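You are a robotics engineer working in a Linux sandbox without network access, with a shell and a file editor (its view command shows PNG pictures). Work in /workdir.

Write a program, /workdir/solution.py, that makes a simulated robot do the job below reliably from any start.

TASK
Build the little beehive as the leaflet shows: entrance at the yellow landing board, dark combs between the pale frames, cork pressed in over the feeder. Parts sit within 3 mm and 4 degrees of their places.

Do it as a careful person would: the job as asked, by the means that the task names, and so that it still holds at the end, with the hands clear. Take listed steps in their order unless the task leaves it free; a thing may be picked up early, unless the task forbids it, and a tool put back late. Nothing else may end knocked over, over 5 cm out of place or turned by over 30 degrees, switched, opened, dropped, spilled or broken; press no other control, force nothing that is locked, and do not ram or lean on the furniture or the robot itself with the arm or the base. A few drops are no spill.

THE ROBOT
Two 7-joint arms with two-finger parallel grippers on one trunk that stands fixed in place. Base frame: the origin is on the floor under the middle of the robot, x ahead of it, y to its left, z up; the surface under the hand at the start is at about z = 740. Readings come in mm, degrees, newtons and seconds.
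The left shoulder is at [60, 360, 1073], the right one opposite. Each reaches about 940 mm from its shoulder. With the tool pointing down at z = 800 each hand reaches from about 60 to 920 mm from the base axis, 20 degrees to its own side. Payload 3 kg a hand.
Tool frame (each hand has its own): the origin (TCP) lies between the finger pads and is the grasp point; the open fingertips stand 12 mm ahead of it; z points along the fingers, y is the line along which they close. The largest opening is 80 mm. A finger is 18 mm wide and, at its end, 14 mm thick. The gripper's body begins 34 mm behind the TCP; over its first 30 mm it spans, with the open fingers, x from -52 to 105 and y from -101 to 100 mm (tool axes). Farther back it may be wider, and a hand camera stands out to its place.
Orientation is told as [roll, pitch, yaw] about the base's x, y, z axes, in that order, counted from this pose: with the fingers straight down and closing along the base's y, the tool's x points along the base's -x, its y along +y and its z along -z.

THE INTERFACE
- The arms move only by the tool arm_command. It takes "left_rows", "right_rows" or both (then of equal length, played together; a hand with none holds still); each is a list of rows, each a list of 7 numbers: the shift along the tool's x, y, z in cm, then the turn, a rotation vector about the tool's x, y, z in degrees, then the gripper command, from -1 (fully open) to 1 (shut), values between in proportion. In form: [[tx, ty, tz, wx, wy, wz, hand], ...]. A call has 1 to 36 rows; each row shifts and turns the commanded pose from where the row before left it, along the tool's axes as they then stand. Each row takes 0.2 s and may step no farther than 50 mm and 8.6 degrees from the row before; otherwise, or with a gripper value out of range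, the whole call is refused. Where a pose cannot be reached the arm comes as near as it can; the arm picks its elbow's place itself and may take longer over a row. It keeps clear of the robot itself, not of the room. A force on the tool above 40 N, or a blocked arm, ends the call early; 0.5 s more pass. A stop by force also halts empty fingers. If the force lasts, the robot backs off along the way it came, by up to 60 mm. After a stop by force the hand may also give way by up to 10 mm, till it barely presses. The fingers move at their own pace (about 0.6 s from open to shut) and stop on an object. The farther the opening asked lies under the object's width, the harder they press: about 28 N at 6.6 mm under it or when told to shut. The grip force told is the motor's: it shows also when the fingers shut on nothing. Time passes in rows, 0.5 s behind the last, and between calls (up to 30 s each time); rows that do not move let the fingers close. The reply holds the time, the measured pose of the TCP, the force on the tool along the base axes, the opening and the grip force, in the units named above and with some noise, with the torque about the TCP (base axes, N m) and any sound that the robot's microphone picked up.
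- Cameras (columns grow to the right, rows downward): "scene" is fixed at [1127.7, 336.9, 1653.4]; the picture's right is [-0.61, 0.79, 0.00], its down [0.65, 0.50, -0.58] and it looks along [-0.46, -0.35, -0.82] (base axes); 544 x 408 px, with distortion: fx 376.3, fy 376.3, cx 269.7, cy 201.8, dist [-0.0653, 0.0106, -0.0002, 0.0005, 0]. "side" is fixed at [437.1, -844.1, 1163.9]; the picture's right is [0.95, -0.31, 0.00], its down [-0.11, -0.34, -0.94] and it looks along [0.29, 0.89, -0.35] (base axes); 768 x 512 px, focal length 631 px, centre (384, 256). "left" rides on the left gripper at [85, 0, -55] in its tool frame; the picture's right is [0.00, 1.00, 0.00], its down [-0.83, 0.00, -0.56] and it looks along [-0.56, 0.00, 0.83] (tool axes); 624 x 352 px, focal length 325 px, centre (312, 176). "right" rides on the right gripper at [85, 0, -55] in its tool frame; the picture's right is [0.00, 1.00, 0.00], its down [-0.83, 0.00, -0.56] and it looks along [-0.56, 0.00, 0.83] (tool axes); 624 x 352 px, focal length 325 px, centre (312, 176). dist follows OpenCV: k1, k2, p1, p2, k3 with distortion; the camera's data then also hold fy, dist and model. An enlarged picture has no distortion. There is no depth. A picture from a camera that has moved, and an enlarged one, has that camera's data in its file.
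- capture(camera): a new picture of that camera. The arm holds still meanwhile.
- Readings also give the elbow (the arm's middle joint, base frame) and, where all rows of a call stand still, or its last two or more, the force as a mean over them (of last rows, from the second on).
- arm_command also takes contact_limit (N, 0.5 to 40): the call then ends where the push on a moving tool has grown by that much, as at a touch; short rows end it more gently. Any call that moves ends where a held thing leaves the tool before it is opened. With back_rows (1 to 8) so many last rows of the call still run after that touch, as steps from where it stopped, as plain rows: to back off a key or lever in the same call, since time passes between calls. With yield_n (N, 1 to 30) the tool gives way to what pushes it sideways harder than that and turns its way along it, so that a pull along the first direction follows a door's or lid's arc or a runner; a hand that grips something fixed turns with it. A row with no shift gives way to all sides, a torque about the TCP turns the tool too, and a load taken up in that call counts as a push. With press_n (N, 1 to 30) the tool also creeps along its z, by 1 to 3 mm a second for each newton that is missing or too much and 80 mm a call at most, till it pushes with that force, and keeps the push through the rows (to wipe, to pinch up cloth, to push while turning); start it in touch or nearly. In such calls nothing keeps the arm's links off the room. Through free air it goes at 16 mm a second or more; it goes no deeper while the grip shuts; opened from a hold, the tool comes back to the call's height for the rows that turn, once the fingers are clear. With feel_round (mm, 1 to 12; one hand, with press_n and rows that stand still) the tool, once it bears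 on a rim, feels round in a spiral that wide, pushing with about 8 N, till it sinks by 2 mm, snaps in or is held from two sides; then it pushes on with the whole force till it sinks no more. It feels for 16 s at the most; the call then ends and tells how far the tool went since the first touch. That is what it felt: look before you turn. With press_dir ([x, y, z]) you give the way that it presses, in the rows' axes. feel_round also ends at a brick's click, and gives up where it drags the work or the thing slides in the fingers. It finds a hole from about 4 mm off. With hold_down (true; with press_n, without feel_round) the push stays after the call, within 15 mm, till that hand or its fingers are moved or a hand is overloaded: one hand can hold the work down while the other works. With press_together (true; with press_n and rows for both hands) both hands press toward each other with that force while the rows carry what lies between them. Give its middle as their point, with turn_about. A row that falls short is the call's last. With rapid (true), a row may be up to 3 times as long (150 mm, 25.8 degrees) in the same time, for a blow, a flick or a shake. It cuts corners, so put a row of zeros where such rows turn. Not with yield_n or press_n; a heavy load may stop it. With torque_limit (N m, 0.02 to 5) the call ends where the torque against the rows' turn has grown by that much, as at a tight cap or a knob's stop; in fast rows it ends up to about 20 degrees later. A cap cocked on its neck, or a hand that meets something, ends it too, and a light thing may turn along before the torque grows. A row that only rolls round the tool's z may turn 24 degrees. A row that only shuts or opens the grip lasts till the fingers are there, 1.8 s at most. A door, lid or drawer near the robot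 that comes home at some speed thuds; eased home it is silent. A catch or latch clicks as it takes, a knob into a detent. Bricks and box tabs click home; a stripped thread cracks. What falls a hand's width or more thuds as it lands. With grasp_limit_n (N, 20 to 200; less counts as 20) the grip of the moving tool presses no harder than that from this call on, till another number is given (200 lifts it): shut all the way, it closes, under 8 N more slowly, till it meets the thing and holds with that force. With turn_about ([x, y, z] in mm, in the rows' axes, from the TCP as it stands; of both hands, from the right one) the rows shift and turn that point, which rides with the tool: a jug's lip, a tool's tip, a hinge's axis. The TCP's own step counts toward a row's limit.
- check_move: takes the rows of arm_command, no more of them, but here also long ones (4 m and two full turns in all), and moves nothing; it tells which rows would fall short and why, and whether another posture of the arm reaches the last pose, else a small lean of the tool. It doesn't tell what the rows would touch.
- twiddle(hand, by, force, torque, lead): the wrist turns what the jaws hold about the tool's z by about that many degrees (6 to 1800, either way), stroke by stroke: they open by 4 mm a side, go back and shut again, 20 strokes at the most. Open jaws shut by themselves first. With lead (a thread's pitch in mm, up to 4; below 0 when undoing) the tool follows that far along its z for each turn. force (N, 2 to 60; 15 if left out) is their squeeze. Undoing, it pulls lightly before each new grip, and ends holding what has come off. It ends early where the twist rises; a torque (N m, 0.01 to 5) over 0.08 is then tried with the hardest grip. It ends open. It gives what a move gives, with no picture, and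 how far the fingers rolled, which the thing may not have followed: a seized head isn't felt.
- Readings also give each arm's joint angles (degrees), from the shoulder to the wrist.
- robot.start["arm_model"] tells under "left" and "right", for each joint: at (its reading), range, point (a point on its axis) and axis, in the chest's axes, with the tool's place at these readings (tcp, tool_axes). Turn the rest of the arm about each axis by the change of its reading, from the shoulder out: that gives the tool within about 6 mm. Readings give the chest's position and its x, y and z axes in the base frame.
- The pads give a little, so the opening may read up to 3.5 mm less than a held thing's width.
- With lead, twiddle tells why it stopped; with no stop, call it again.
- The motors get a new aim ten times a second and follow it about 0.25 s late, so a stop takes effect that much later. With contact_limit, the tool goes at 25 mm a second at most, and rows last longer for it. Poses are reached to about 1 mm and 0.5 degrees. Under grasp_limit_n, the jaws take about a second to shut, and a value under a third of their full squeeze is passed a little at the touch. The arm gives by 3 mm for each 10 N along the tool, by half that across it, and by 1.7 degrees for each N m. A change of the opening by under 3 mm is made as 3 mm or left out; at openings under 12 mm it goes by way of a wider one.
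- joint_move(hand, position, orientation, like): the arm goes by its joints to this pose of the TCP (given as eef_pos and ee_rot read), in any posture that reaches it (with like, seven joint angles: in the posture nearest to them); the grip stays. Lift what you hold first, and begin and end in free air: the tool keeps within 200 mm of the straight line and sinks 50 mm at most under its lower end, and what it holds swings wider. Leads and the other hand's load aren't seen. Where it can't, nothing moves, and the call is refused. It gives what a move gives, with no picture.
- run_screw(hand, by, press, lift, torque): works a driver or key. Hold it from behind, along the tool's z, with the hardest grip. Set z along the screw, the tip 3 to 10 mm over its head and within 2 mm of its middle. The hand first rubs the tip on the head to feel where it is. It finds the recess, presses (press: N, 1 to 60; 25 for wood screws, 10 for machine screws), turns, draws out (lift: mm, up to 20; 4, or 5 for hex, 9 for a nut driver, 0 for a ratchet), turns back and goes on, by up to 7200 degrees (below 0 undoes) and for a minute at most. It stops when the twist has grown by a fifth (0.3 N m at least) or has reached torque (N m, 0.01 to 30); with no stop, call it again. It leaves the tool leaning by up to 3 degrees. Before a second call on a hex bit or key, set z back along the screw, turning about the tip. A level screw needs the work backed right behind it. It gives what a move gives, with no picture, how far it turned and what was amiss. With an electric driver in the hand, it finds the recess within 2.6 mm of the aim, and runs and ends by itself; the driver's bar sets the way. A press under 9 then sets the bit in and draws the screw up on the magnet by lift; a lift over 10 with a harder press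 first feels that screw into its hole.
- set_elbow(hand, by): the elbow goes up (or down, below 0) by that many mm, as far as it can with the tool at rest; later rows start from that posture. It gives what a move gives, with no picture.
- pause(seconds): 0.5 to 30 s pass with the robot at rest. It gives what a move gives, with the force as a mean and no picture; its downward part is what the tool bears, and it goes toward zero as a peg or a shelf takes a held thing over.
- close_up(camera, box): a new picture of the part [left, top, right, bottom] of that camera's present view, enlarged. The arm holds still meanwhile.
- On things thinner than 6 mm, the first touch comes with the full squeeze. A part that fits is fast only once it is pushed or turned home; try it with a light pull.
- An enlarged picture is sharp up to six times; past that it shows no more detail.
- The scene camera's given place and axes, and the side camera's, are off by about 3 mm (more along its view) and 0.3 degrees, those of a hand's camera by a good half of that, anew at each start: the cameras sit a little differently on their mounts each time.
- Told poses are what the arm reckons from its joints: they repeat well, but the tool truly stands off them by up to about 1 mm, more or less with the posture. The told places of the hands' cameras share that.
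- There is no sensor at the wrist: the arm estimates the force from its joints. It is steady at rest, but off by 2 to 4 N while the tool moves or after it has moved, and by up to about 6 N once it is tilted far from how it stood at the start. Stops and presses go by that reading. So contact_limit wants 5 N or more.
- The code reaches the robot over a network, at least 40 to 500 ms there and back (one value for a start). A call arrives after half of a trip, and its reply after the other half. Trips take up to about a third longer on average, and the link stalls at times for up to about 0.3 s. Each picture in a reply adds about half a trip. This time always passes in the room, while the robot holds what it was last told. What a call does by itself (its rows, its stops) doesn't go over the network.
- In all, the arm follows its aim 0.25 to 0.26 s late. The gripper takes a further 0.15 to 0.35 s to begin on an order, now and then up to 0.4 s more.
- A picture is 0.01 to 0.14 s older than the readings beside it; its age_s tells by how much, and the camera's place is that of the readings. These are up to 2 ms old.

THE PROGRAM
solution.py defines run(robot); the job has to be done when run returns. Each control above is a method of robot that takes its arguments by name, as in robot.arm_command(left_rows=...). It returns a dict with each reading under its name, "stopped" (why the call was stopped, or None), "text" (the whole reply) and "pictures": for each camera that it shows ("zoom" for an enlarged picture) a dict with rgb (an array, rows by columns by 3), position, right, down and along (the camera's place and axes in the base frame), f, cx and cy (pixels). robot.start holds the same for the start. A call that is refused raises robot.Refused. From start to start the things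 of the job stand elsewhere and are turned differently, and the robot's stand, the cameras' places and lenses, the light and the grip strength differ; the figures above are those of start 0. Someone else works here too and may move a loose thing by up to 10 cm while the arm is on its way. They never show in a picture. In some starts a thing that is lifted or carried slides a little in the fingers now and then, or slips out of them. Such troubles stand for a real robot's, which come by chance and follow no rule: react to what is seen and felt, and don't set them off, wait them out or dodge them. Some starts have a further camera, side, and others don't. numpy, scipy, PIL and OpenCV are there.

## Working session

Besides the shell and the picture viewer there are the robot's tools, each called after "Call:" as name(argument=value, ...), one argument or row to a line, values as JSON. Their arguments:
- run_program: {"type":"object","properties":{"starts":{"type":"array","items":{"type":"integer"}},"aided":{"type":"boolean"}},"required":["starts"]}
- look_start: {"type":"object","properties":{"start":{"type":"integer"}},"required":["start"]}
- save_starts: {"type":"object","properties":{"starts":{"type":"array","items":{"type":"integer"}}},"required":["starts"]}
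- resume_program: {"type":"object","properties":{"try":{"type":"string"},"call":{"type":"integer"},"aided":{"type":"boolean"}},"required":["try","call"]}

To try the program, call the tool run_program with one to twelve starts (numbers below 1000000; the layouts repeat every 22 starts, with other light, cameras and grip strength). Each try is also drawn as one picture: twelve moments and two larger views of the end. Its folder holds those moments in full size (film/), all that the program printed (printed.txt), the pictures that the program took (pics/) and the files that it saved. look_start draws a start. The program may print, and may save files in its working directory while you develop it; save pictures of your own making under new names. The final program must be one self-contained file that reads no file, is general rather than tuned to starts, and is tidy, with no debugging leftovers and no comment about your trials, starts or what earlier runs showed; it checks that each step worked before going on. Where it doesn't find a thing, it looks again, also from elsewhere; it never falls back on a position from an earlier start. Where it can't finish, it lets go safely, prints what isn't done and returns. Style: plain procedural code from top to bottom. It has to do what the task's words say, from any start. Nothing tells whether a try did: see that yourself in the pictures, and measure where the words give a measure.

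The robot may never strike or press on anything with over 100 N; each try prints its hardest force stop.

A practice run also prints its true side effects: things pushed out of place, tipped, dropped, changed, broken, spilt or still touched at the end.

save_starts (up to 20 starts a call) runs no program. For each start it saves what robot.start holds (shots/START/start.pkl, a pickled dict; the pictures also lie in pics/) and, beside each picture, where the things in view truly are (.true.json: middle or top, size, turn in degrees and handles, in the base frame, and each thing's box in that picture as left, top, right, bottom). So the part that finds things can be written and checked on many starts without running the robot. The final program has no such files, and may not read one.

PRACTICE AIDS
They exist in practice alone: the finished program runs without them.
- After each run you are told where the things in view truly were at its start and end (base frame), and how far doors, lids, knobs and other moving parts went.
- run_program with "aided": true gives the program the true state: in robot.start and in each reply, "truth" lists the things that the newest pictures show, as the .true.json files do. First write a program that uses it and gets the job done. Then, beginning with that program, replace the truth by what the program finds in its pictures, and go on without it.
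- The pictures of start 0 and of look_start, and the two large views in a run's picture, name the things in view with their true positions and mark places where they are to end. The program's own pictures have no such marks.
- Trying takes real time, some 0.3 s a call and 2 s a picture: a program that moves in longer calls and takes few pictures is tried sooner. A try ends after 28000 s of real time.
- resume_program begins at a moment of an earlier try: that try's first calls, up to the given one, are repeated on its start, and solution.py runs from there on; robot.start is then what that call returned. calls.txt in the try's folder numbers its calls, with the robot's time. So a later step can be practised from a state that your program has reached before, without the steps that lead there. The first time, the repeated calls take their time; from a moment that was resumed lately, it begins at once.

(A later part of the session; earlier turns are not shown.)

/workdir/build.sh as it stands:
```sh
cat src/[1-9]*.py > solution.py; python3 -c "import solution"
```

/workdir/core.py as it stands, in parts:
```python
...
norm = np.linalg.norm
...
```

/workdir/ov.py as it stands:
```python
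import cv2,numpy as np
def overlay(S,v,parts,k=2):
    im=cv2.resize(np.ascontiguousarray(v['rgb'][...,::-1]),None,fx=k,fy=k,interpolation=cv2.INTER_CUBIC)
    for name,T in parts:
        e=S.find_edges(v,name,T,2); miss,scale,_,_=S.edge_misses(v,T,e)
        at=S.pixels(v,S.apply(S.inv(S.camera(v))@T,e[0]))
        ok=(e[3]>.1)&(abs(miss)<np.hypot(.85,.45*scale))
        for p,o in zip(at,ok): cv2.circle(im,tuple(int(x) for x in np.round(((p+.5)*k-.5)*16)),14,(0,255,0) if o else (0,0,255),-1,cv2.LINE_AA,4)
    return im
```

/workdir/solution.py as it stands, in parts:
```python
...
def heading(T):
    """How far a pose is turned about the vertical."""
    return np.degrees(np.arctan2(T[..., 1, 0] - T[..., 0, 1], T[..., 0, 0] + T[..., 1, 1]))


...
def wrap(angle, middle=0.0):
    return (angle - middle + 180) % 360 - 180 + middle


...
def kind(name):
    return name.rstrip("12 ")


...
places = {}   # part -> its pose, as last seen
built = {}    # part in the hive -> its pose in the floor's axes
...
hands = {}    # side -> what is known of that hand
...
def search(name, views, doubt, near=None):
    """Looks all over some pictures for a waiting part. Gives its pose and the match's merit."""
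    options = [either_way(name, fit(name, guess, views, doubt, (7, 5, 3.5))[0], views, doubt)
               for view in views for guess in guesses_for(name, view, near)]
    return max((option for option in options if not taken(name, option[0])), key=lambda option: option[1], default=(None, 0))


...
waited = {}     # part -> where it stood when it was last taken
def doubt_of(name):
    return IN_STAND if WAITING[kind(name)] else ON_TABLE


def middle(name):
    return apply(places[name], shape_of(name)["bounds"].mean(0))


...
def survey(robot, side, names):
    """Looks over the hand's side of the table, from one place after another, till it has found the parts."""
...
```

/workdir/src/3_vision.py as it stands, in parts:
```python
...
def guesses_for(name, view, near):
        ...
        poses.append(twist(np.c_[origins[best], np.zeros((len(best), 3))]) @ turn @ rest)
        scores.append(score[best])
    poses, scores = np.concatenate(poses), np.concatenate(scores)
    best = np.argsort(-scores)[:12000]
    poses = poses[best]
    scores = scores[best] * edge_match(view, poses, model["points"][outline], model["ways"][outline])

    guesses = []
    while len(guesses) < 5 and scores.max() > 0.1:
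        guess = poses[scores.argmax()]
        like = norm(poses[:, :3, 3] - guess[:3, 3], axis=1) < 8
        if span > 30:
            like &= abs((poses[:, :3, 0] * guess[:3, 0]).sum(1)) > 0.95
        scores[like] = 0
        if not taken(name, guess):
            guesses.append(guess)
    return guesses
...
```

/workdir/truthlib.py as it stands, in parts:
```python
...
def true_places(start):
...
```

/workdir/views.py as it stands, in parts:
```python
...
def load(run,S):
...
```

Call:
run_program(
  starts=[1000,1008,1009,1010,1011,1012,1013,1014,1015,1016,1017,1018],
  aided=true,
)

```text
start 1000: the program ran to its end; ended at 22 s after 10 calls; force stops 0; side effects: none; picture: runs/026_start1000/film.png
truly, at the start (base frame, mm): hive floor middle [848.0, 17.0, 802.0], turned -99.0 degrees; long wall middle [803.0, 276.0, 802.0], turned 92.0 degrees; long wall middle [855.0, 278.0, 802.0], turned 92.0 degrees; entrance wall middle [703.0, 272.0, 802.0], turned -88.0 degrees; vent wall middle [755.0, 274.0, 802.0], turned -88.0 degrees; foundation frame middle [630.0, -407.0, 794.0], turned 3.0 degrees; comb frame middle [622.0, -257.0, 794.0], turned 3.0 degrees; comb frame middle [620.0, -207.0, 794.0], turned 3.0 degrees; foundation frame middle [627.0, -357.0, 794.0], turned 3.0 degrees; frame feeder middle [625.0, -307.0, 794.0], turned 3.0 degrees; inner cover middle [631.0, -29.0, 757.0], turned -90.0 degrees; hive roof middle [840.0, -326.0, 780.0], turned -95.0 degrees; cork middle [610.0, 164.0, 752.0], turned -70.0 degrees; slotted stand middle [625.0, -307.0, 754.0], turned 3.0 degrees; slotted stand middle [781.0, 275.0, 754.0], turned -88.0 degrees
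truly, at the end (base frame, mm): hive floor middle [848.0, 17.0, 802.0], turned -99.0 degrees; long wall middle [803.0, 276.0, 802.0], turned 92.0 degrees; long wall middle [855.0, 278.0, 802.0], turned 92.0 degrees; entrance wall middle [703.0, 272.0, 802.0], turned -88.0 degrees; vent wall middle [755.0, 274.0, 802.0], turned -88.0 degrees; foundation frame middle [630.0, -407.0, 794.0], turned 3.0 degrees; comb frame middle [622.0, -257.0, 794.0], turned 3.0 degrees; comb frame middle [620.0, -207.0, 794.0], turned 3.0 degrees; foundation frame middle [627.0, -357.0, 794.0], turned 3.0 degrees; frame feeder middle [625.0, -307.0, 794.0], turned 3.0 degrees; inner cover middle [631.0, -29.0, 757.0], turned -90.0 degrees; hive roof middle [840.0, -326.0, 780.0], turned -95.0 degrees; cork middle [610.0, 164.0, 752.0], turned -70.0 degrees
 250.4 1189.8    0.1    4.1   -0.1] err [ 0.7  0.4 -0.1 -0.1  0.1  0.1] F [ 0.1  1.4 -0.7] w 80.1

start 1008: the program ran to its end; ended at 20 s after 10 calls; force stops 0; side effects: none; picture: runs/026_start1008/film.png
truly, at the start (base frame, mm): hive floor middle [857.0, 0.0, 802.0], turned -89.0 degrees; long wall middle [767.0, 312.0, 802.0], turned 88.0 degrees; long wall middle [819.0, 310.0, 802.0], turned 88.0 degrees; entrance wall middle [667.0, 315.0, 802.0], turned -92.0 degrees; vent wall middle [719.0, 313.0, 802.0], turned -92.0 degrees; foundation frame middle [639.0, -375.0, 794.0], turned 2.0 degrees; comb frame middle [634.0, -225.0, 794.0], turned 2.0 degrees; comb frame middle [632.0, -175.0, 794.0], turned 2.0 degrees; foundation frame middle [637.0, -325.0, 794.0], turned 2.0 degrees; frame feeder middle [635.0, -275.0, 794.0], turned 2.0 degrees; inner cover middle [664.0, 2.0,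 757.0], turned -78.0 degrees; hive roof middle [812.0, -306.0, 780.0], turned -90.0 degrees; cork middle [593.0, 236.0, 752.0], turned -62.0 degrees; slotted stand middle [635.0, -275.0, 754.0], turned 2.0 degrees; slotted stand middle [745.0, 312.0, 754.0], turned -92.0 degrees
truly, at the end (base frame, mm): hive floor middle [857.0, 0.0, 802.0], turned -89.0 degrees; long wall middle [767.0, 312.0, 802.0], turned 88.0 degrees; long wall middle [819.0, 310.0, 802.0], turned 88.0 degrees; entrance wall middle [667.0, 315.0, 802.0], turned -92.0 degrees; vent wall middle [719.0, 313.0, 802.0], turned -92.0 degrees; foundation frame middle [639.0, -375.0, 794.0], turned 2.0 degrees; comb frame middle [634.0, -225.0, 794.0], turned 2.0 degrees; comb frame middle [632.0, -175.0, 794.0], turned 2.0 degrees; foundation frame middle [637.0, -325.0, 794.0], turned 2.0 degrees; frame feeder middle [635.0, -275.0, 794.0], turned 2.0 degrees; inner cover middle [664.0, 2.0, 757.0], turned -78.0 degrees; hive roof middle [812.0, -306.0, 780.0], turned -90.0 degrees; cork middle [593.0, 236.0, 752.0], turned -62.0 degrees
 249.4 1189.7    0.1    3.8   -0.1] err [-0.1 -0.6 -0.1 -0.1 -0.2  0.1] F [-0.3  0.3 -0.3] w 80.1

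start 1009: the program ran to its end; ended at 19 s after 10 calls; force stops 0; side effects: none; picture: runs/026_start1009/film.png
truly, at the start (base frame, mm): hive floor middle [868.0, 5.0, 802.0], turned -74.0 degrees; long wall middle [715.0, 311.0, 802.0], turned 76.0 degrees; long wall middle [765.0, 298.0, 802.0], turned 76.0 degrees; entrance wall middle [617.0, 335.0, 802.0], turned -104.0 degrees; vent wall middle [668.0, 323.0, 802.0], turned -104.0 degrees; foundation frame middle [616.0, -410.0, 794.0], turned -3.0 degrees; comb frame middle [625.0, -260.0, 794.0], turned -3.0 degrees; comb frame middle [628.0, -210.0, 794.0], turned -3.0 degrees; foundation frame middle [619.0, -360.0, 794.0], turned -3.0 degrees; frame feeder middle [622.0, -310.0, 794.0], turned -3.0 degrees; inner cover middle [646.0, -2.0, 757.0], turned -83.0 degrees; hive roof middle [828.0, -317.0, 780.0], turned -93.0 degrees; cork middle [601.0, 195.0, 752.0], turned -118.0 degrees; slotted stand middle [622.0, -310.0, 754.0], turned -3.0 degrees; slotted stand middle [693.0, 316.0, 754.0], turned -104.0 degrees
truly, at the end (base frame, mm): hive floor middle [868.0, 5.0, 802.0], turned -74.0 degrees; long wall middle [715.0, 311.0, 802.0], turned 76.0 degrees; long wall middle [765.0, 298.0, 802.0], turned 76.0 degrees; entrance wall middle [617.0, 335.0, 802.0], turned -104.0 degrees; vent wall middle [668.0, 323.0, 802.0], turned -104.0 degrees; foundation frame middle [616.0, -410.0, 794.0], turned -3.0 degrees; comb frame middle [625.0, -260.0, 794.0], turned -3.0 degrees; comb frame middle [628.0, -210.0, 794.0], turned -3.0 degrees; foundation frame middle [619.0, -360.0, 794.0], turned -3.0 degrees; frame feeder middle [622.0, -310.0, 794.0], turned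 -3.0 degrees; inner cover middle [646.0, -2.0, 757.0], turned -83.0 degrees; hive roof middle [828.0, -317.0, 780.0], turned -93.0 degrees; cork middle [601.0, 195.0, 752.0], turned -118.0 degrees
 249.8 1189.8    0.     4.1   -0.2] err [ 0.6 -0.2 -0.1 -0.   0.1  0.2] F [-1.5 -1.5 -1.1] w 79.9

start 1010: the program ran to its end; ended at 22 s after 10 calls; force stops 0; side effects: none; picture: runs/026_start1010/film.png
truly, at the start (base frame, mm): hive floor middle [863.0, -11.0, 802.0], turned -91.0 degrees; long wall middle [811.0, 290.0, 802.0], turned 95.0 degrees; long wall middle [863.0, 295.0, 802.0], turned 95.0 degrees; entrance wall middle [711.0, 282.0, 802.0], turned -85.0 degrees; vent wall middle [763.0, 286.0, 802.0], turned -85.0 degrees; foundation frame middle [626.0, -378.0, 794.0], turned 0.0 degrees; comb frame middle [627.0, -228.0, 794.0], turned 0.0 degrees; comb frame middle [627.0, -178.0, 794.0], turned 0.0 degrees; foundation frame middle [626.0, -328.0, 794.0], turned 0.0 degrees; frame feeder middle [626.0, -278.0, 794.0], turned 0.0 degrees; inner cover middle [654.0, 12.0, 757.0], turned -82.0 degrees; hive roof middle [807.0, -283.0, 780.0], turned -91.0 degrees; cork middle [627.0, 175.0, 752.0], turned -109.0 degrees; slotted stand middle [789.0, 288.0, 754.0], turned -85.0 degrees; slotted stand middle [626.0, -278.0, 754.0], turned 0.0 degrees
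truly, at the end (base frame, mm): hive floor middle [863.0, -11.0, 802.0], turned -91.0 degrees; long wall middle [811.0, 290.0, 802.0], turned 95.0 degrees; long wall middle [863.0, 295.0, 802.0], turned 95.0 degrees; entrance wall middle [711.0, 282.0, 802.0], turned -85.0 degrees; vent wall middle [763.0, 286.0, 802.0], turned -85.0 degrees; foundation frame middle [626.0, -378.0, 794.0], turned 0.0 degrees; comb frame middle [627.0, -228.0, 794.0], turned 0.0 degrees; comb frame middle [627.0, -178.0, 794.0], turned 0.0 degrees; foundation frame middle [626.0, -328.0, 794.0], turned 0.0 degrees; frame feeder middle [626.0, -278.0, 794.0], turned 0.0 degrees; inner cover middle [654.0, 12.0, 757.0], turned -82.0 degrees; hive roof middle [807.0, -283.0, 780.0], turned -91.0 degrees; cork middle [627.0, 175.0, 752.0], turned -109.0 degrees
.   250.  1189.4    0.1    3.8    0. ] err [-0.1  0.   0.2 -0.1 -0.2 -0. ] F [2.3 0.5 1.3] w 80.0

start 1011: the program ran to its end; ended at 20 s after 10 calls; force stops 0; side effects: none; picture: runs/026_start1011/film.png
truly, at the start (base frame, mm): hive floor middle [881.0, 12.0, 802.0], turned -97.0 degrees; long wall middle [804.0, 336.0, 802.0], turned 90.0 degrees; long wall middle [856.0, 336.0, 802.0], turned 90.0 degrees; entrance wall middle [703.0, 336.0, 802.0], turned -90.0 degrees; vent wall middle [755.0, 336.0, 802.0], turned -90.0 degrees; foundation frame middle [622.0, -364.0, 794.0], turned 1.0 degrees; comb frame middle [619.0, -214.0, 794.0], turned 1.0 degrees; comb frame middle [618.0, -164.0, 794.0], turned 1.0 degrees; foundation frame middle [621.0, -314.0, 794.0], turned 1.0 degrees; frame feeder middle [620.0, -264.0, 794.0], turned 1.0 degrees; inner cover middle [693.0, -6.0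, 757.0], turned -88.0 degrees; hive roof middle [860.0, -308.0, 780.0], turned -87.0 degrees; cork middle [572.0, 147.0, 752.0], turned -96.0 degrees; slotted stand middle [620.0, -264.0, 754.0], turned 1.0 degrees; slotted stand middle [781.0, 336.0, 754.0], turned -90.0 degrees
truly, at the end (base frame, mm): hive floor middle [881.0, 12.0, 802.0], turned -97.0 degrees; long wall middle [804.0, 336.0, 802.0], turned 90.0 degrees; long wall middle [856.0, 336.0, 802.0], turned 90.0 degrees; entrance wall middle [703.0, 336.0, 802.0], turned -90.0 degrees; vent wall middle [755.0, 336.0, 802.0], turned -90.0 degrees; foundation frame middle [622.0, -364.0, 794.0], turned 1.0 degrees; comb frame middle [619.0, -214.0, 794.0], turned 1.0 degrees; comb frame middle [618.0, -164.0, 794.0], turned 1.0 degrees; foundation frame middle [621.0, -314.0, 794.0], turned 1.0 degrees; frame feeder middle [620.0, -264.0, 794.0], turned 1.0 degrees; inner cover middle [693.0, -6.0, 757.0], turned -88.0 degrees; hive roof middle [860.0, -308.0, 780.0], turned -87.0 degrees; cork middle [572.0, 147.0, 752.0], turned -96.0 degrees
 249.7 1189.4    0.1    3.9    0. ] err [-0.3 -0.3  0.2 -0.1 -0.1 -0. ] F [-1.  -1.4 -0.9] w 80.0

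start 1012: the program ran to its end; ended at 21 s after 10 calls; force stops 0; side effects: none; picture: runs/026_start1012/film.png
truly, at the start (base frame, mm): hive floor middle [846.0, 10.0, 802.0], turned -96.0 degrees; long wall middle [729.0, 327.0, 802.0], turned 115.0 degrees; long wall middle [777.0, 349.0, 802.0], turned 115.0 degrees; entrance wall middle [638.0, 285.0, 802.0], turned -65.0 degrees; vent wall middle [685.0, 307.0, 802.0], turned -65.0 degrees; foundation frame middle [616.0, -391.0, 794.0], turned -5.0 degrees; comb frame middle [628.0, -241.0, 794.0], turned -5.0 degrees; comb frame middle [632.0, -191.0, 794.0], turned -5.0 degrees; foundation frame middle [620.0, -341.0, 794.0], turned -5.0 degrees; frame feeder middle [624.0, -291.0, 794.0], turned -5.0 degrees; inner cover middle [644.0, 11.0, 757.0], turned -82.0 degrees; hive roof middle [828.0, -302.0, 780.0], turned -90.0 degrees; cork middle [705.0, 164.0, 752.0], turned -85.0 degrees; slotted stand middle [624.0, -291.0, 754.0], turned -5.0 degrees; slotted stand middle [709.0, 318.0, 754.0], turned -65.0 degrees
truly, at the end (base frame, mm): hive floor middle [846.0, 10.0, 802.0], turned -96.0 degrees; long wall middle [729.0, 327.0, 802.0], turned 115.0 degrees; long wall middle [777.0, 349.0, 802.0], turned 115.0 degrees; entrance wall middle [638.0, 285.0, 802.0], turned -65.0 degrees; vent wall middle [685.0, 307.0, 802.0], turned -65.0 degrees; foundation frame middle [616.0, -391.0, 794.0], turned -5.0 degrees; comb frame middle [628.0, -241.0, 794.0], turned -5.0 degrees; comb frame middle [632.0, -191.0, 794.0], turned -5.0 degrees; foundation frame middle [620.0, -341.0, 794.0], turned -5.0 degrees; frame feeder middle [624.0, -291.0, 794.0], turned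 -5.0 degrees; inner cover middle [644.0, 11.0, 757.0], turned -82.0 degrees; hive roof middle [828.0, -302.0, 780.0], turned -90.0 degrees; cork middle [705.0, 164.0, 752.0], turned -85.0 degrees
 250.1 1189.4    0.     3.9   -0.2] err [-0.3  0.1  0.2 -0.  -0.1  0.2] F [ 1.2  0.2 -0.4] w 80.0

start 1013: the program ran to its end; ended at 21 s after 12 calls; force stops 0; side effects: none; picture: runs/026_start1013/film.png
truly, at the start (base frame, mm): hive floor middle [854.0, 30.0, 802.0], turned -106.0 degrees; long wall middle [796.0, 333.0, 802.0], turned 114.0 degrees; long wall middle [844.0, 353.0, 802.0], turned 114.0 degrees; entrance wall middle [704.0, 292.0, 802.0], turned -66.0 degrees; vent wall middle [752.0, 313.0, 802.0], turned -66.0 degrees; foundation frame middle [628.0, -435.0, 794.0], turned -4.0 degrees; comb frame middle [639.0, -285.0, 794.0], turned -4.0 degrees; comb frame middle [642.0, -236.0, 794.0], turned -4.0 degrees; foundation frame middle [632.0, -385.0, 794.0], turned -4.0 degrees; frame feeder middle [635.0, -335.0, 794.0], turned -4.0 degrees; inner cover middle [635.0, -11.0, 757.0], turned -94.0 degrees; hive roof middle [856.0, -269.0, 780.0], turned -93.0 degrees; cork middle [627.0, 196.0, 752.0], turned -92.0 degrees; slotted stand middle [635.0, -335.0, 754.0], turned -4.0 degrees
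truly, at the end (base frame, mm): hive floor middle [854.0, 30.0, 802.0], turned -106.0 degrees; long wall middle [796.0, 333.0, 802.0], turned 114.0 degrees; long wall middle [844.0, 353.0, 802.0], turned 114.0 degrees; entrance wall middle [704.0, 292.0, 802.0], turned -66.0 degrees; vent wall middle [752.0, 313.0, 802.0], turned -66.0 degrees; foundation frame middle [628.0, -435.0, 794.0], turned -4.0 degrees; comb frame middle [639.0, -285.0, 794.0], turned -4.0 degrees; comb frame middle [642.0, -236.0, 794.0], turned -4.0 degrees; foundation frame middle [632.0, -385.0, 794.0], turned -4.0 degrees; frame feeder middle [635.0, -335.0, 794.0], turned -4.0 degrees; inner cover middle [635.0, -11.0, 757.0], turned -94.0 degrees; hive roof middle [856.0, -269.0, 780.0], turned -93.0 degrees; cork middle [627.0, 196.0, 752.0], turned -92.0 degrees
 249.9 1189.8    0.     3.9    0. ] err [-0.5 -0.1 -0.2  0.  -0.1  0. ] F [ 0.8 -0.4  0.4] w 80.0

start 1014: the program ran to its end; ended at 24 s after 10 calls; force stops 0; side effects: none; picture: runs/026_start1014/film.png
truly, at the start (base frame, mm): hive floor middle [870.0, 30.0, 802.0], turned -109.0 degrees; long wall middle [748.0, 299.0, 802.0], turned 73.0 degrees; long wall middle [797.0, 284.0, 802.0], turned 73.0 degrees; entrance wall middle [652.0, 328.0, 802.0], turned -107.0 degrees; vent wall middle [701.0, 313.0, 802.0], turned -107.0 degrees; foundation frame middle [632.0, -448.0, 794.0], turned -4.0 degrees; comb frame middle [642.0, -299.0, 794.0], turned -4.0 degrees; comb frame middle [646.0, -249.0, 794.0], turned -4.0 degrees; foundation frame middle [636.0, -399.0, 794.0], turned -4.0 degrees; frame feeder middle [639.0, -349.0, 794.0], turned -4.0 degrees; inner cover middle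 [656.0, -32.0, 757.0], turned -90.0 degrees; hive roof middle [838.0, -296.0, 780.0], turned -100.0 degrees; cork middle [607.0, 173.0, 752.0], turned -84.0 degrees; slotted stand middle [726.0, 305.0, 754.0], turned -107.0 degrees; slotted stand middle [639.0, -349.0, 754.0], turned -4.0 degrees
truly, at the end (base frame, mm): hive floor middle [870.0, 30.0, 802.0], turned -109.0 degrees; long wall middle [748.0, 299.0, 802.0], turned 73.0 degrees; long wall middle [797.0, 284.0, 802.0], turned 73.0 degrees; entrance wall middle [652.0, 328.0, 802.0], turned -107.0 degrees; vent wall middle [701.0, 313.0, 802.0], turned -107.0 degrees; foundation frame middle [632.0, -448.0, 794.0], turned -4.0 degrees; comb frame middle [642.0, -299.0, 794.0], turned -4.0 degrees; comb frame middle [646.0, -249.0, 794.0], turned -4.0 degrees; foundation frame middle [636.0, -399.0, 794.0], turned -4.0 degrees; frame feeder middle [639.0, -349.0, 794.0], turned -4.0 degrees; inner cover middle [656.0, -32.0, 757.0], turned -90.0 degrees; hive roof middle [838.0, -296.0, 780.0], turned -100.0 degrees; cork middle [607.0, 173.0, 752.0], turned -84.0 degrees
 249.3 1190.    -0.1    3.9    0.2] err [ 0.5 -0.7 -0.3  0.1 -0.1 -0.2] F [ 1.8 -0.6  0.2] w 80.1

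start 1015: the program ran to its end; ended at 19 s after 10 calls; force stops 0; side effects: none; picture: runs/026_start1015/film.png
truly, at the start (base frame, mm): hive floor middle [878.0, 11.0, 802.0], turned -95.0 degrees; long wall middle [720.0, 320.0, 802.0], turned 102.0 degrees; long wall middle [771.0, 331.0, 802.0], turned 102.0 degrees; entrance wall middle [622.0, 300.0, 802.0], turned -78.0 degrees; vent wall middle [673.0, 310.0, 802.0], turned -78.0 degrees; foundation frame middle [612.0, -369.0, 794.0], turned -1.0 degrees; comb frame middle [614.0, -219.0, 794.0], turned -1.0 degrees; comb frame middle [614.0, -169.0, 794.0], turned -1.0 degrees; foundation frame middle [613.0, -319.0, 794.0], turned -1.0 degrees; frame feeder middle [613.0, -269.0, 794.0], turned -1.0 degrees; inner cover middle [673.0, 21.0, 757.0], turned -87.0 degrees; hive roof middle [832.0, -304.0, 780.0], turned -109.0 degrees; cork middle [608.0, 184.0, 752.0], turned -84.0 degrees; slotted stand middle [698.0, 316.0, 754.0], turned -78.0 degrees; slotted stand middle [613.0, -269.0, 754.0], turned -1.0 degrees
truly, at the end (base frame, mm): hive floor middle [878.0, 11.0, 802.0], turned -95.0 degrees; long wall middle [720.0, 320.0, 802.0], turned 102.0 degrees; long wall middle [771.0, 331.0, 802.0], turned 102.0 degrees; entrance wall middle [622.0, 300.0, 802.0], turned -78.0 degrees; vent wall middle [673.0, 310.0, 802.0], turned -78.0 degrees; foundation frame middle [612.0, -369.0, 794.0], turned -1.0 degrees; comb frame middle [614.0, -219.0, 794.0], turned -1.0 degrees; comb frame middle [614.0, -169.0, 794.0], turned -1.0 degrees; foundation frame middle [613.0, -319.0, 794.0], turned -1.0 degrees; frame feeder middle [613.0, -269.0, 794.0], turned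 -1.0 degrees; inner cover middle [673.0, 21.0, 757.0], turned -87.0 degrees; hive roof middle [832.0, -304.0, 780.0], turned -109.0 degrees; cork middle [608.0, 184.0, 752.0], turned -84.0 degrees
 250.1 1189.9   -0.     4.1    0.1] err [ 0.1  0.1 -0.3  0.   0.1 -0.1] F [-1.5 -2.5  0.7] w 79.9

start 1016: the program ran to its end; ended at 19 s after 10 calls; force stops 0; side effects: none; picture: runs/026_start1016/film.png
truly, at the start (base frame, mm): hive floor middle [856.0, 38.0, 802.0], turned -78.0 degrees; long wall middle [808.0, 306.0, 802.0], turned 96.0 degrees; long wall middle [860.0, 312.0, 802.0], turned 96.0 degrees; entrance wall middle [709.0, 296.0, 802.0], turned -84.0 degrees; vent wall middle [760.0, 301.0, 802.0], turned -84.0 degrees; foundation frame middle [624.0, -359.0, 794.0], turned 2.0 degrees; comb frame middle [617.0, -209.0, 794.0], turned 2.0 degrees; comb frame middle [615.0, -159.0, 794.0], turned 2.0 degrees; foundation frame middle [622.0, -309.0, 794.0], turned 2.0 degrees; frame feeder middle [619.0, -259.0, 794.0], turned 2.0 degrees; inner cover middle [638.0, 12.0, 757.0], turned -96.0 degrees; hive roof middle [853.0, -288.0, 780.0], turned -96.0 degrees; cork middle [632.0, 223.0, 752.0], turned -94.0 degrees; slotted stand middle [619.0, -259.0, 754.0], turned 2.0 degrees; slotted stand middle [786.0, 304.0, 754.0], turned -84.0 degrees
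truly, at the end (base frame, mm): hive floor middle [856.0, 38.0, 802.0], turned -78.0 degrees; long wall middle [808.0, 306.0, 802.0], turned 96.0 degrees; long wall middle [860.0, 312.0, 802.0], turned 96.0 degrees; entrance wall middle [709.0, 296.0, 802.0], turned -84.0 degrees; vent wall middle [760.0, 301.0, 802.0], turned -84.0 degrees; foundation frame middle [624.0, -359.0, 794.0], turned 2.0 degrees; comb frame middle [617.0, -209.0, 794.0], turned 2.0 degrees; comb frame middle [615.0, -159.0, 794.0], turned 2.0 degrees; foundation frame middle [622.0, -309.0, 794.0], turned 2.0 degrees; frame feeder middle [619.0, -259.0, 794.0], turned 2.0 degrees; inner cover middle [638.0, 12.0, 757.0], turned -96.0 degrees; hive roof middle [853.0, -288.0, 780.0], turned -96.0 degrees; cork middle [632.0, 223.0, 752.0], turned -94.0 degrees
 249.6 1189.8    0.1    3.8    0.2] err [-0.6 -0.4 -0.2 -0.1 -0.2 -0.2] F [-1.1 -1.4  1.5] w 79.9

start 1017: the program ran to its end; ended at 20 s after 10 calls; force stops 0; side effects: none; picture: runs/026_start1017/film.png
truly, at the start (base frame, mm): hive floor middle [850.0, 54.0, 802.0], turned -89.0 degrees; long wall middle [693.0, 292.0, 802.0], turned 89.0 degrees; long wall middle [745.0, 291.0, 802.0], turned 89.0 degrees; entrance wall middle [593.0, 294.0, 802.0], turned -91.0 degrees; vent wall middle [645.0, 293.0, 802.0], turned -91.0 degrees; foundation frame middle [620.0, -424.0, 794.0], turned 0.0 degrees; comb frame middle [620.0, -274.0, 794.0], turned 0.0 degrees; comb frame middle [620.0, -224.0, 794.0], turned 0.0 degrees; foundation frame middle [620.0, -374.0, 794.0], turned 0.0 degrees; frame feeder middle [620.0, -324.0, 794.0], turned 0.0 degrees; inner cover middle [658.0, -9.0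, 757.0], turned -87.0 degrees; hive roof middle [827.0, -288.0, 780.0], turned -85.0 degrees; cork middle [633.0, 195.0, 752.0], turned -72.0 degrees; slotted stand middle [620.0, -324.0, 754.0], turned 0.0 degrees; slotted stand middle [671.0, 293.0, 754.0], turned -91.0 degrees
truly, at the end (base frame, mm): hive floor middle [850.0, 54.0, 802.0], turned -89.0 degrees; long wall middle [693.0, 292.0, 802.0], turned 89.0 degrees; long wall middle [745.0, 291.0, 802.0], turned 89.0 degrees; entrance wall middle [593.0, 294.0, 802.0], turned -91.0 degrees; vent wall middle [645.0, 293.0, 802.0], turned -91.0 degrees; foundation frame middle [620.0, -424.0, 794.0], turned 0.0 degrees; comb frame middle [620.0, -274.0, 794.0], turned 0.0 degrees; comb frame middle [620.0, -224.0, 794.0], turned 0.0 degrees; foundation frame middle [620.0, -374.0, 794.0], turned 0.0 degrees; frame feeder middle [620.0, -324.0, 794.0], turned 0.0 degrees; inner cover middle [658.0, -9.0, 757.0], turned -87.0 degrees; hive roof middle [827.0, -288.0, 780.0], turned -85.0 degrees; cork middle [633.0, 195.0, 752.0], turned -72.0 degrees; slotted stand middle [671.0, 293.0, 754.0], turned -91.0 degrees
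 250.  1189.2    0.     3.9    0. ] err [ 0.1  0.   0.4  0.  -0.1  0. ] F [ 1.2 -0.9 -0.1] w 80.1

start 1018: the program ran to its end; ended at 23 s after 10 calls; force stops 0; side effects: none; picture: runs/026_start1018/film.png
truly, at the start (base frame, mm): hive floor middle [872.0, -4.0, 802.0], turned -79.0 degrees; long wall middle [815.0, 264.0, 802.0], turned 120.0 degrees; long wall middle [860.0, 290.0, 802.0], turned 120.0 degrees; entrance wall middle [728.0, 214.0, 802.0], turned -60.0 degrees; vent wall middle [773.0, 240.0, 802.0], turned -60.0 degrees; foundation frame middle [639.0, -346.0, 794.0], turned -2.0 degrees; comb frame middle [644.0, -196.0, 794.0], turned -2.0 degrees; comb frame middle [646.0, -146.0, 794.0], turned -2.0 degrees; foundation frame middle [640.0, -296.0, 794.0], turned -2.0 degrees; frame feeder middle [642.0, -246.0, 794.0], turned -2.0 degrees; inner cover middle [668.0, 15.0, 757.0], turned -90.0 degrees; hive roof middle [863.0, -289.0, 780.0], turned -94.0 degrees; cork middle [573.0, 167.0, 752.0], turned -115.0 degrees; slotted stand middle [642.0, -246.0, 754.0], turned -2.0 degrees; slotted stand middle [795.0, 253.0, 754.0], turned -60.0 degrees
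truly, at the end (base frame, mm): hive floor middle [872.0, -4.0, 802.0], turned -79.0 degrees; long wall middle [815.0, 264.0, 802.0], turned 120.0 degrees; long wall middle [860.0, 290.0, 802.0], turned 120.0 degrees; entrance wall middle [728.0, 214.0, 802.0], turned -60.0 degrees; vent wall middle [773.0, 240.0, 802.0], turned -60.0 degrees; foundation frame middle [639.0, -346.0, 794.0], turned -2.0 degrees; comb frame middle [644.0, -196.0, 794.0], turned -2.0 degrees; comb frame middle [646.0, -146.0, 794.0], turned -2.0 degrees; foundation frame middle [640.0, -296.0, 794.0], turned -2.0 degrees; frame feeder middle [642.0, -246.0, 794.0], turned -2.0 degrees; inner cover middle [668.0, 15.0, 757.0], turned -90.0 degrees; hive roof middle [863.0, -289.0, 780.0], turned -94.0 degrees; cork middle [573.0, 167.0, 752.0], turned -115.0 degrees
 250.  1189.8   -0.2    4.     0. ] err [-0.2  0.  -0.2  0.2  0.   0. ] F [-0.1  0.9 -0.5] w 80.2
```

```bash
cd /workdir
cat > tsurvey.py <<'E'
import sys,pickle,glob,collections,numpy as np,cv2,time
import solution as S, views, truthlib as TL
S.trace=lambda *a:None
runs=sys.argv[1:] or [r.split('/')[1] for r in sorted(glob.glob('runs/026_*'))]
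for run in runs:
    st=int(run.split('start')[1]); TP=TL.true_places(st)
    V=views.load(run,S); ks=sorted(V)[:4]
    for h in S.hands.values(): h['mount']=np.zeros(6)
    S.places.clear(); line=''; t=time.time()
    for kk in (ks[:2],ks[2:]):
        vs=[V[k]() for k in kk]
        for n in (["roof"]+S.FRAMES if vs[0]['side']=='right' else ["cover","floor"]+S.WALLS+["cork"]):
            T,m=S.search(n,vs,S.doubt_of(n))
            if m>.5: S.places[n]=T
            if T is None: line+=f' {n[:4]}:none'; continue
            d,a=min((np.linalg.norm((T-U)[:2,3]),abs(S.wrap(S.heading(T)-S.heading(U)))) for o,U in TP.items() if S.kind(o)==S.kind(n))
            if n=='cork': a=0
            if S.kind(n) not in('long wall','floor','cover'): a=min(a,180-a)
            line+=f' {n[:4]}:{m:.2f}'+(f'!!({d:.0f},{a:.0f})' if d>8 or a>3 else '')
    print(run[9:],line,round(time.time()-t),flush=True)
E
python3 tsurvey.py 2>&1 | tail -30
```

```text
1000  roof:0.76 feed:0.71 comb:0.77 comb:0.74 pale:0.74 pale:0.75 cove:0.79 floo:0.62 long:0.69 long:0.71 entr:0.74 vent:0.78 cork:0.66 43
1008  roof:0.76 feed:0.72 comb:0.80 comb:0.76 pale:0.72 pale:0.70 cove:0.94 floo:0.76 long:0.72 long:0.71 entr:0.80 vent:0.77 cork:0.83 45
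1009  roof:0.82 feed:0.74 comb:0.75 comb:0.73 pale:0.71 pale:0.71 cove:0.93 floo:0.79 long:0.74 long:0.75 entr:0.89 vent:0.82 cork:0.81 38
1010  roof:0.78 feed:0.73 comb:0.82 comb:0.77 pale:0.77 pale:0.77 cove:0.92 floo:0.77 long:0.71 long:0.69 entr:0.73 vent:0.82 cork:0.70 40
1011  roof:0.83 feed:0.72 comb:0.82 comb:0.78 pale:0.73 pale:0.75 cove:0.91 floo:0.80 long:0.72 long:0.71 entr:0.66 vent:0.68 cork:0.76 45
1012  roof:0.82 feed:0.74 comb:0.79 comb:0.76 pale:0.72 pale:0.71 cove:0.92 floo:0.80 long:0.71 long:0.69 entr:0.64 vent:0.72 cork:0.72 46
1013  roof:0.80 feed:0.60 comb:0.77 comb:0.72 pale:0.68 pale:0.70 cove:0.92 floo:0.80 long:0.72 long:0.72 entr:0.85 vent:0.81 cork:0.77 42
1014  roof:0.82 feed:0.68 comb:0.79 comb:0.63 pale:0.67 pale:0.66 cove:0.95 floo:0.80 long:0.76 long:0.71 entr:0.84 vent:0.72 cork:0.84 43
1015  roof:0.80 feed:0.71 comb:0.72 comb:0.72 pale:0.73 pale:0.71 cove:0.96 floo:0.81 long:0.75 long:0.74 entr:0.78 vent:0.74 cork:0.73 40
1016  roof:0.84 feed:0.75 comb:0.79 comb:0.71 pale:0.71 pale:0.74 cove:0.96 floo:0.75 long:0.69 long:0.70 entr:0.74 vent:0.73 cork:0.79 38
1017  roof:0.80 feed:0.69 comb:0.79 comb:0.75 pale:0.70 pale:0.71 cove:0.92 floo:0.82 long:0.72 long:0.76 entr:0.86 vent:0.76 cork:0.74 35
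1018  roof:0.86 feed:0.80 comb:0.81 comb:0.81 pale:0.78 pale:0.70 cove:0.83 floo:0.74 long:0.71 long:0.73 entr:0.79 vent:0.76 cork:0.74 36
```

```bash
cd /workdir && sed -i 's/while len(guesses) < 5 and/while len(guesses) < 3 and/' src/3_vision.py && sh build.sh && cat > /tmp/fp.py <<'E'
import sys; sys.path.insert(0,'/workdir')
import glob,numpy as np,time
import solution as S, views, truthlib as TL
S.trace=lambda *a:None
for run in [r.split('/')[1] for r in sorted(glob.glob('runs/026_*'))][:6]:
    st=int(run.split('start')[1]); TP=TL.true_places(st)
    V=views.load(run,S); ks=sorted(V)[:4]
    S.places.clear(); line=''
    for kk in (ks[:2],ks[2:]):
        vs=[V[k]() for k in kk]
        for n in (["roof",'feeder','comb 1','pale frame 1'] if vs[0]['side']=='right' else ["cover","floor",'long wall 1','entrance wall','vent wall',"cork"]):
            S.places.clear(); S.places.update({S.kind(o)+' '*(k+1):U for k,(o,U) in enumerate(TP.items()) if S.kind(o)==S.kind(n)})
            T,m=S.search(n,vs,S.doubt_of(n)); line+=f' {n[:4]}:{m:.2f}'
    print(run[9:],line,flush=True)
E
python3 /tmp/fp.py & python3 tsurvey.py > /tmp/ts.txt; wait; cat /tmp/ts.txt
```

```text
1000  roof:0.31 feed:0.22 comb:0.17 pale:0.46 cove:0.24 floo:0.47 long:0.41 entr:0.19 vent:0.59 cork:0.23
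1008  roof:0.24 feed:0.21 comb:0.28 pale:0.35 cove:0.00 floo:0.72 long:0.32 entr:0.17 vent:0.57 cork:0.40
1009  roof:0.26 feed:0.26 comb:0.09 pale:0.29 cove:0.23 floo:0.50 long:0.28 entr:0.41 vent:0.65 cork:0.37
1010  roof:0.24 feed:0.17 comb:0.22 pale:0.40 cove:0.00 floo:0.57 long:0.28 entr:0.16 vent:0.52 cork:0.37
1011  roof:0.17 feed:0.28 comb:0.22 pale:0.41 cove:0.35 floo:0.81 long:0.52 entr:0.22 vent:0.53 cork:0.35
1012  roof:0.15 feed:0.31 comb:0.21 pale:0.39 cove:0.20 floo:0.84 long:0.35 entr:0.18 vent:0.65 cork:0.39
1000  roof:0.76 feed:0.71 comb:0.77 comb:0.74 pale:0.74 pale:0.75 cove:0.79 floo:0.62 long:0.69 long:0.71 entr:0.74 vent:0.78 cork:0.66 26
1008  roof:0.76 feed:0.72 comb:0.80 comb:0.76 pale:0.72 pale:0.70 cove:0.94 floo:0.76 long:0.72 long:0.71 entr:0.80 vent:0.77 cork:0.83 28
1009  roof:0.82 feed:0.74 comb:0.75 comb:0.73 pale:0.71 pale:0.71 cove:0.93 floo:0.79 long:0.74 long:0.75 entr:0.89 vent:0.82 cork:0.81 27
1010  roof:0.78 feed:0.73 comb:0.82 comb:0.77 pale:0.77 pale:0.77 cove:0.92 floo:0.77 long:0.71 long:0.69 entr:0.73 vent:0.81 cork:0.70 28
1011  roof:0.83 feed:0.72 comb:0.82 comb:0.78 pale:0.73 pale:0.75 cove:0.91 floo:0.80 long:0.72 long:0.71 entr:0.66 vent:0.68 cork:0.76 27
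1012  roof:0.82 feed:0.74 comb:0.79 comb:0.76 pale:0.72 pale:0.71 cove:0.92 floo:0.80 long:0.71 long:0.69 entr:0.64 vent:0.72 cork:0.72 29
1013  roof:0.80 feed:0.60 comb:0.77 comb:0.72 pale:0.68 pale:0.70 cove:0.92 floo:0.80 long:0.72 long:0.72 entr:0.85 vent:0.81 cork:0.77 28
1014  roof:0.82 feed:0.68 comb:0.79 comb:0.63 pale:0.67 pale:0.66 cove:0.95 floo:0.80 long:0.76 long:0.71 entr:0.84 vent:0.72 cork:0.84 29
1015  roof:0.80 feed:0.71 comb:0.72 comb:0.72 pale:0.73 pale:0.71 cove:0.96 floo:0.81 long:0.75 long:0.74 entr:0.78 vent:0.74 cork:0.73 28
1016  roof:0.84 feed:0.75 comb:0.79 comb:0.71 pale:0.71 pale:0.74 cove:0.96 floo:0.75 long:0.69 long:0.70 entr:0.74 vent:0.73 cork:0.79 28
1017  roof:0.80 feed:0.68 comb:0.79 comb:0.75 pale:0.70 pale:0.71 cove:0.92 floo:0.82 long:0.72 long:0.76 entr:0.86 vent:0.76 cork:0.74 27
1018  roof:0.86 feed:0.80 comb:0.81 comb:0.81 pale:0.78 pale:0.70 cove:0.83 floo:0.74 long:0.71 long:0.73 entr:0.79 vent:0.75 cork:0.74 27
```

```bash
cd /workdir && cat > drops.py <<'E'
import pickle,glob,numpy as np,cv2,copy
import solution as S, views
TN={'floor':'hive floor','cover':'inner cover','roof':'hive roof','comb':'comb frame','pale frame':'foundation frame','feeder':'frame feeder'}
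def cases(pattern='runs/025_*'):
    for run in sorted(glob.glob(pattern)):
        sn=pickle.load(open(run+'/snaps.pkl','rb'))
        for (tag,call),x in sn.items():
            if tag=='drop': yield run.split('/')[1],call,x
def setup(run,call,x):
    side,name,seats,snap,t,target=x
    V=views.load(run,S); ks=[k for k in sorted(V) if k<call][-4:]
    S.places.clear(); S.places.update(snap['places']); S.built.clear(); S.built.update(snap['built']); S.waited.clear(); S.waited.update(snap['waited'])
    for s in S.hands: S.hands[s].update(copy.deepcopy(snap['hands'][s])); S.hands[s]['holds']=None
    vs=[V[k]() for k in ks]
    t=t['things'] if isinstance(t,dict) else t
    t=[q for q in t if q['name']==TN.get(S.kind(name),S.kind(name))]
    others=[S.middle(o) for o in S.places if o!=name and S.kind(o)==S.kind(name)]
    t=[q for q in t if all(np.linalg.norm(np.array(q['centre'])-m)>12 for m in others)]
    return side,name,seats,vs,t,target
if __name__=='__main__':
    ims=[]
    for k,(run,call,x) in enumerate(cases()):
        side,name,seats,vs,t,target=setup(run,call,x)
        print(k,run,call,name,target.round(),[(q['centre'],q['yaw'],q['tilt']) for q in t])
        im=cv2.resize(np.ascontiguousarray(vs[3]['rgb'][...,::-1]),None,fx=.62,fy=.62,interpolation=cv2.INTER_AREA); cv2.putText(im,f'{k} {name}',(4,14),0,.5,(0,0,255),1); ims.append(im)
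    while len(ims)%4: ims.append(ims[0]*0)
    cv2.imwrite('v/a.png',np.vstack([np.hstack(ims[k:k+4]) for k in range(0,len(ims),4)]))
E
python3 drops.py
```

```text
0 025_start1001 153 entrance wall [686. 138.] [([596.0, 228.0, 798.0], 43.0, 90)]
1 025_start1001 336 pale frame 2 [667. -31.] [([655.0, -129.0, 785.0], -5.0, 0)]
2 025_start1001 389 cork [629. 254.] [([628.0, 254.0, 752.0], -81.0, 0)]
3 025_start1001 422 roof [ 888. -290.] [([888.0, -290.0, 780.0], -89.0, 0)]
4 025_start1002 74 long wall 1 [754. 283.] [([751.0, 289.0, 802.0], 93.0, 3)]
5 025_start1002 101 comb 2 [670.  42.] [([651.0, 63.0, 768.0], 35.0, 90)]
6 025_start1002 124 roof [ 764. -169.] [([791.0, -227.0, 780.0], -86.0, 0)]
7 025_start1003 109 long wall 2 [727.  -2.] [([728.0, -2.0, 812.0], 80.0, 0)]
8 025_start1003 138 comb 1 [658. -20.] [([655.0, -69.0, 768.0], 89.0, 90)]
9 025_start1003 161 roof [681. -23.] [([709.0, -116.0, 846.0], -94.0, 32)]
10 025_start1005 129 entrance wall [684. 120.] [([683.0, 168.0, 805.0], -33.0, 15)]
11 025_start1005 184 feeder [ 646. -194.] [([709.0, -332.0, 785.0], 4.0, 63)]
12 025_start1005 230 cork [652. -53.] [([651.0, -53.0, 874.0], -93.0, 0)]
13 025_start1005 257 roof [663.  10.] [([925.0, -102.0, 780.0], -98.0, 153)]
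14 025_start1006 75 long wall 2 [722. 219.] [([756.0, 211.0, 800.0], 54.0, 55)]
15 025_start1006 102 pale frame 1 [ 639. -301.] [([636.0, -336.0, 793.0], -5.0, 27)]
16 025_start1006 125 roof [713. -83.] [([771.0, -112.0, 827.0], -85.0, 40)]
17 025_start1007 129 entrance wall [679. 148.] [([734.0, 192.0, 761.0], -64.0, 82)]
18 025_start1007 267 pale frame 1 [656. -87.] [([661.0, -154.0, 785.0], -13.0, 0)]
19 025_start1007 317 cork [652.  79.] [([649.0, 153.0, 752.0], -110.0, 0)]
20 025_start1007 342 roof [697. -83.] [([768.0, -119.0, 833.0], -118.0, 52)]
```

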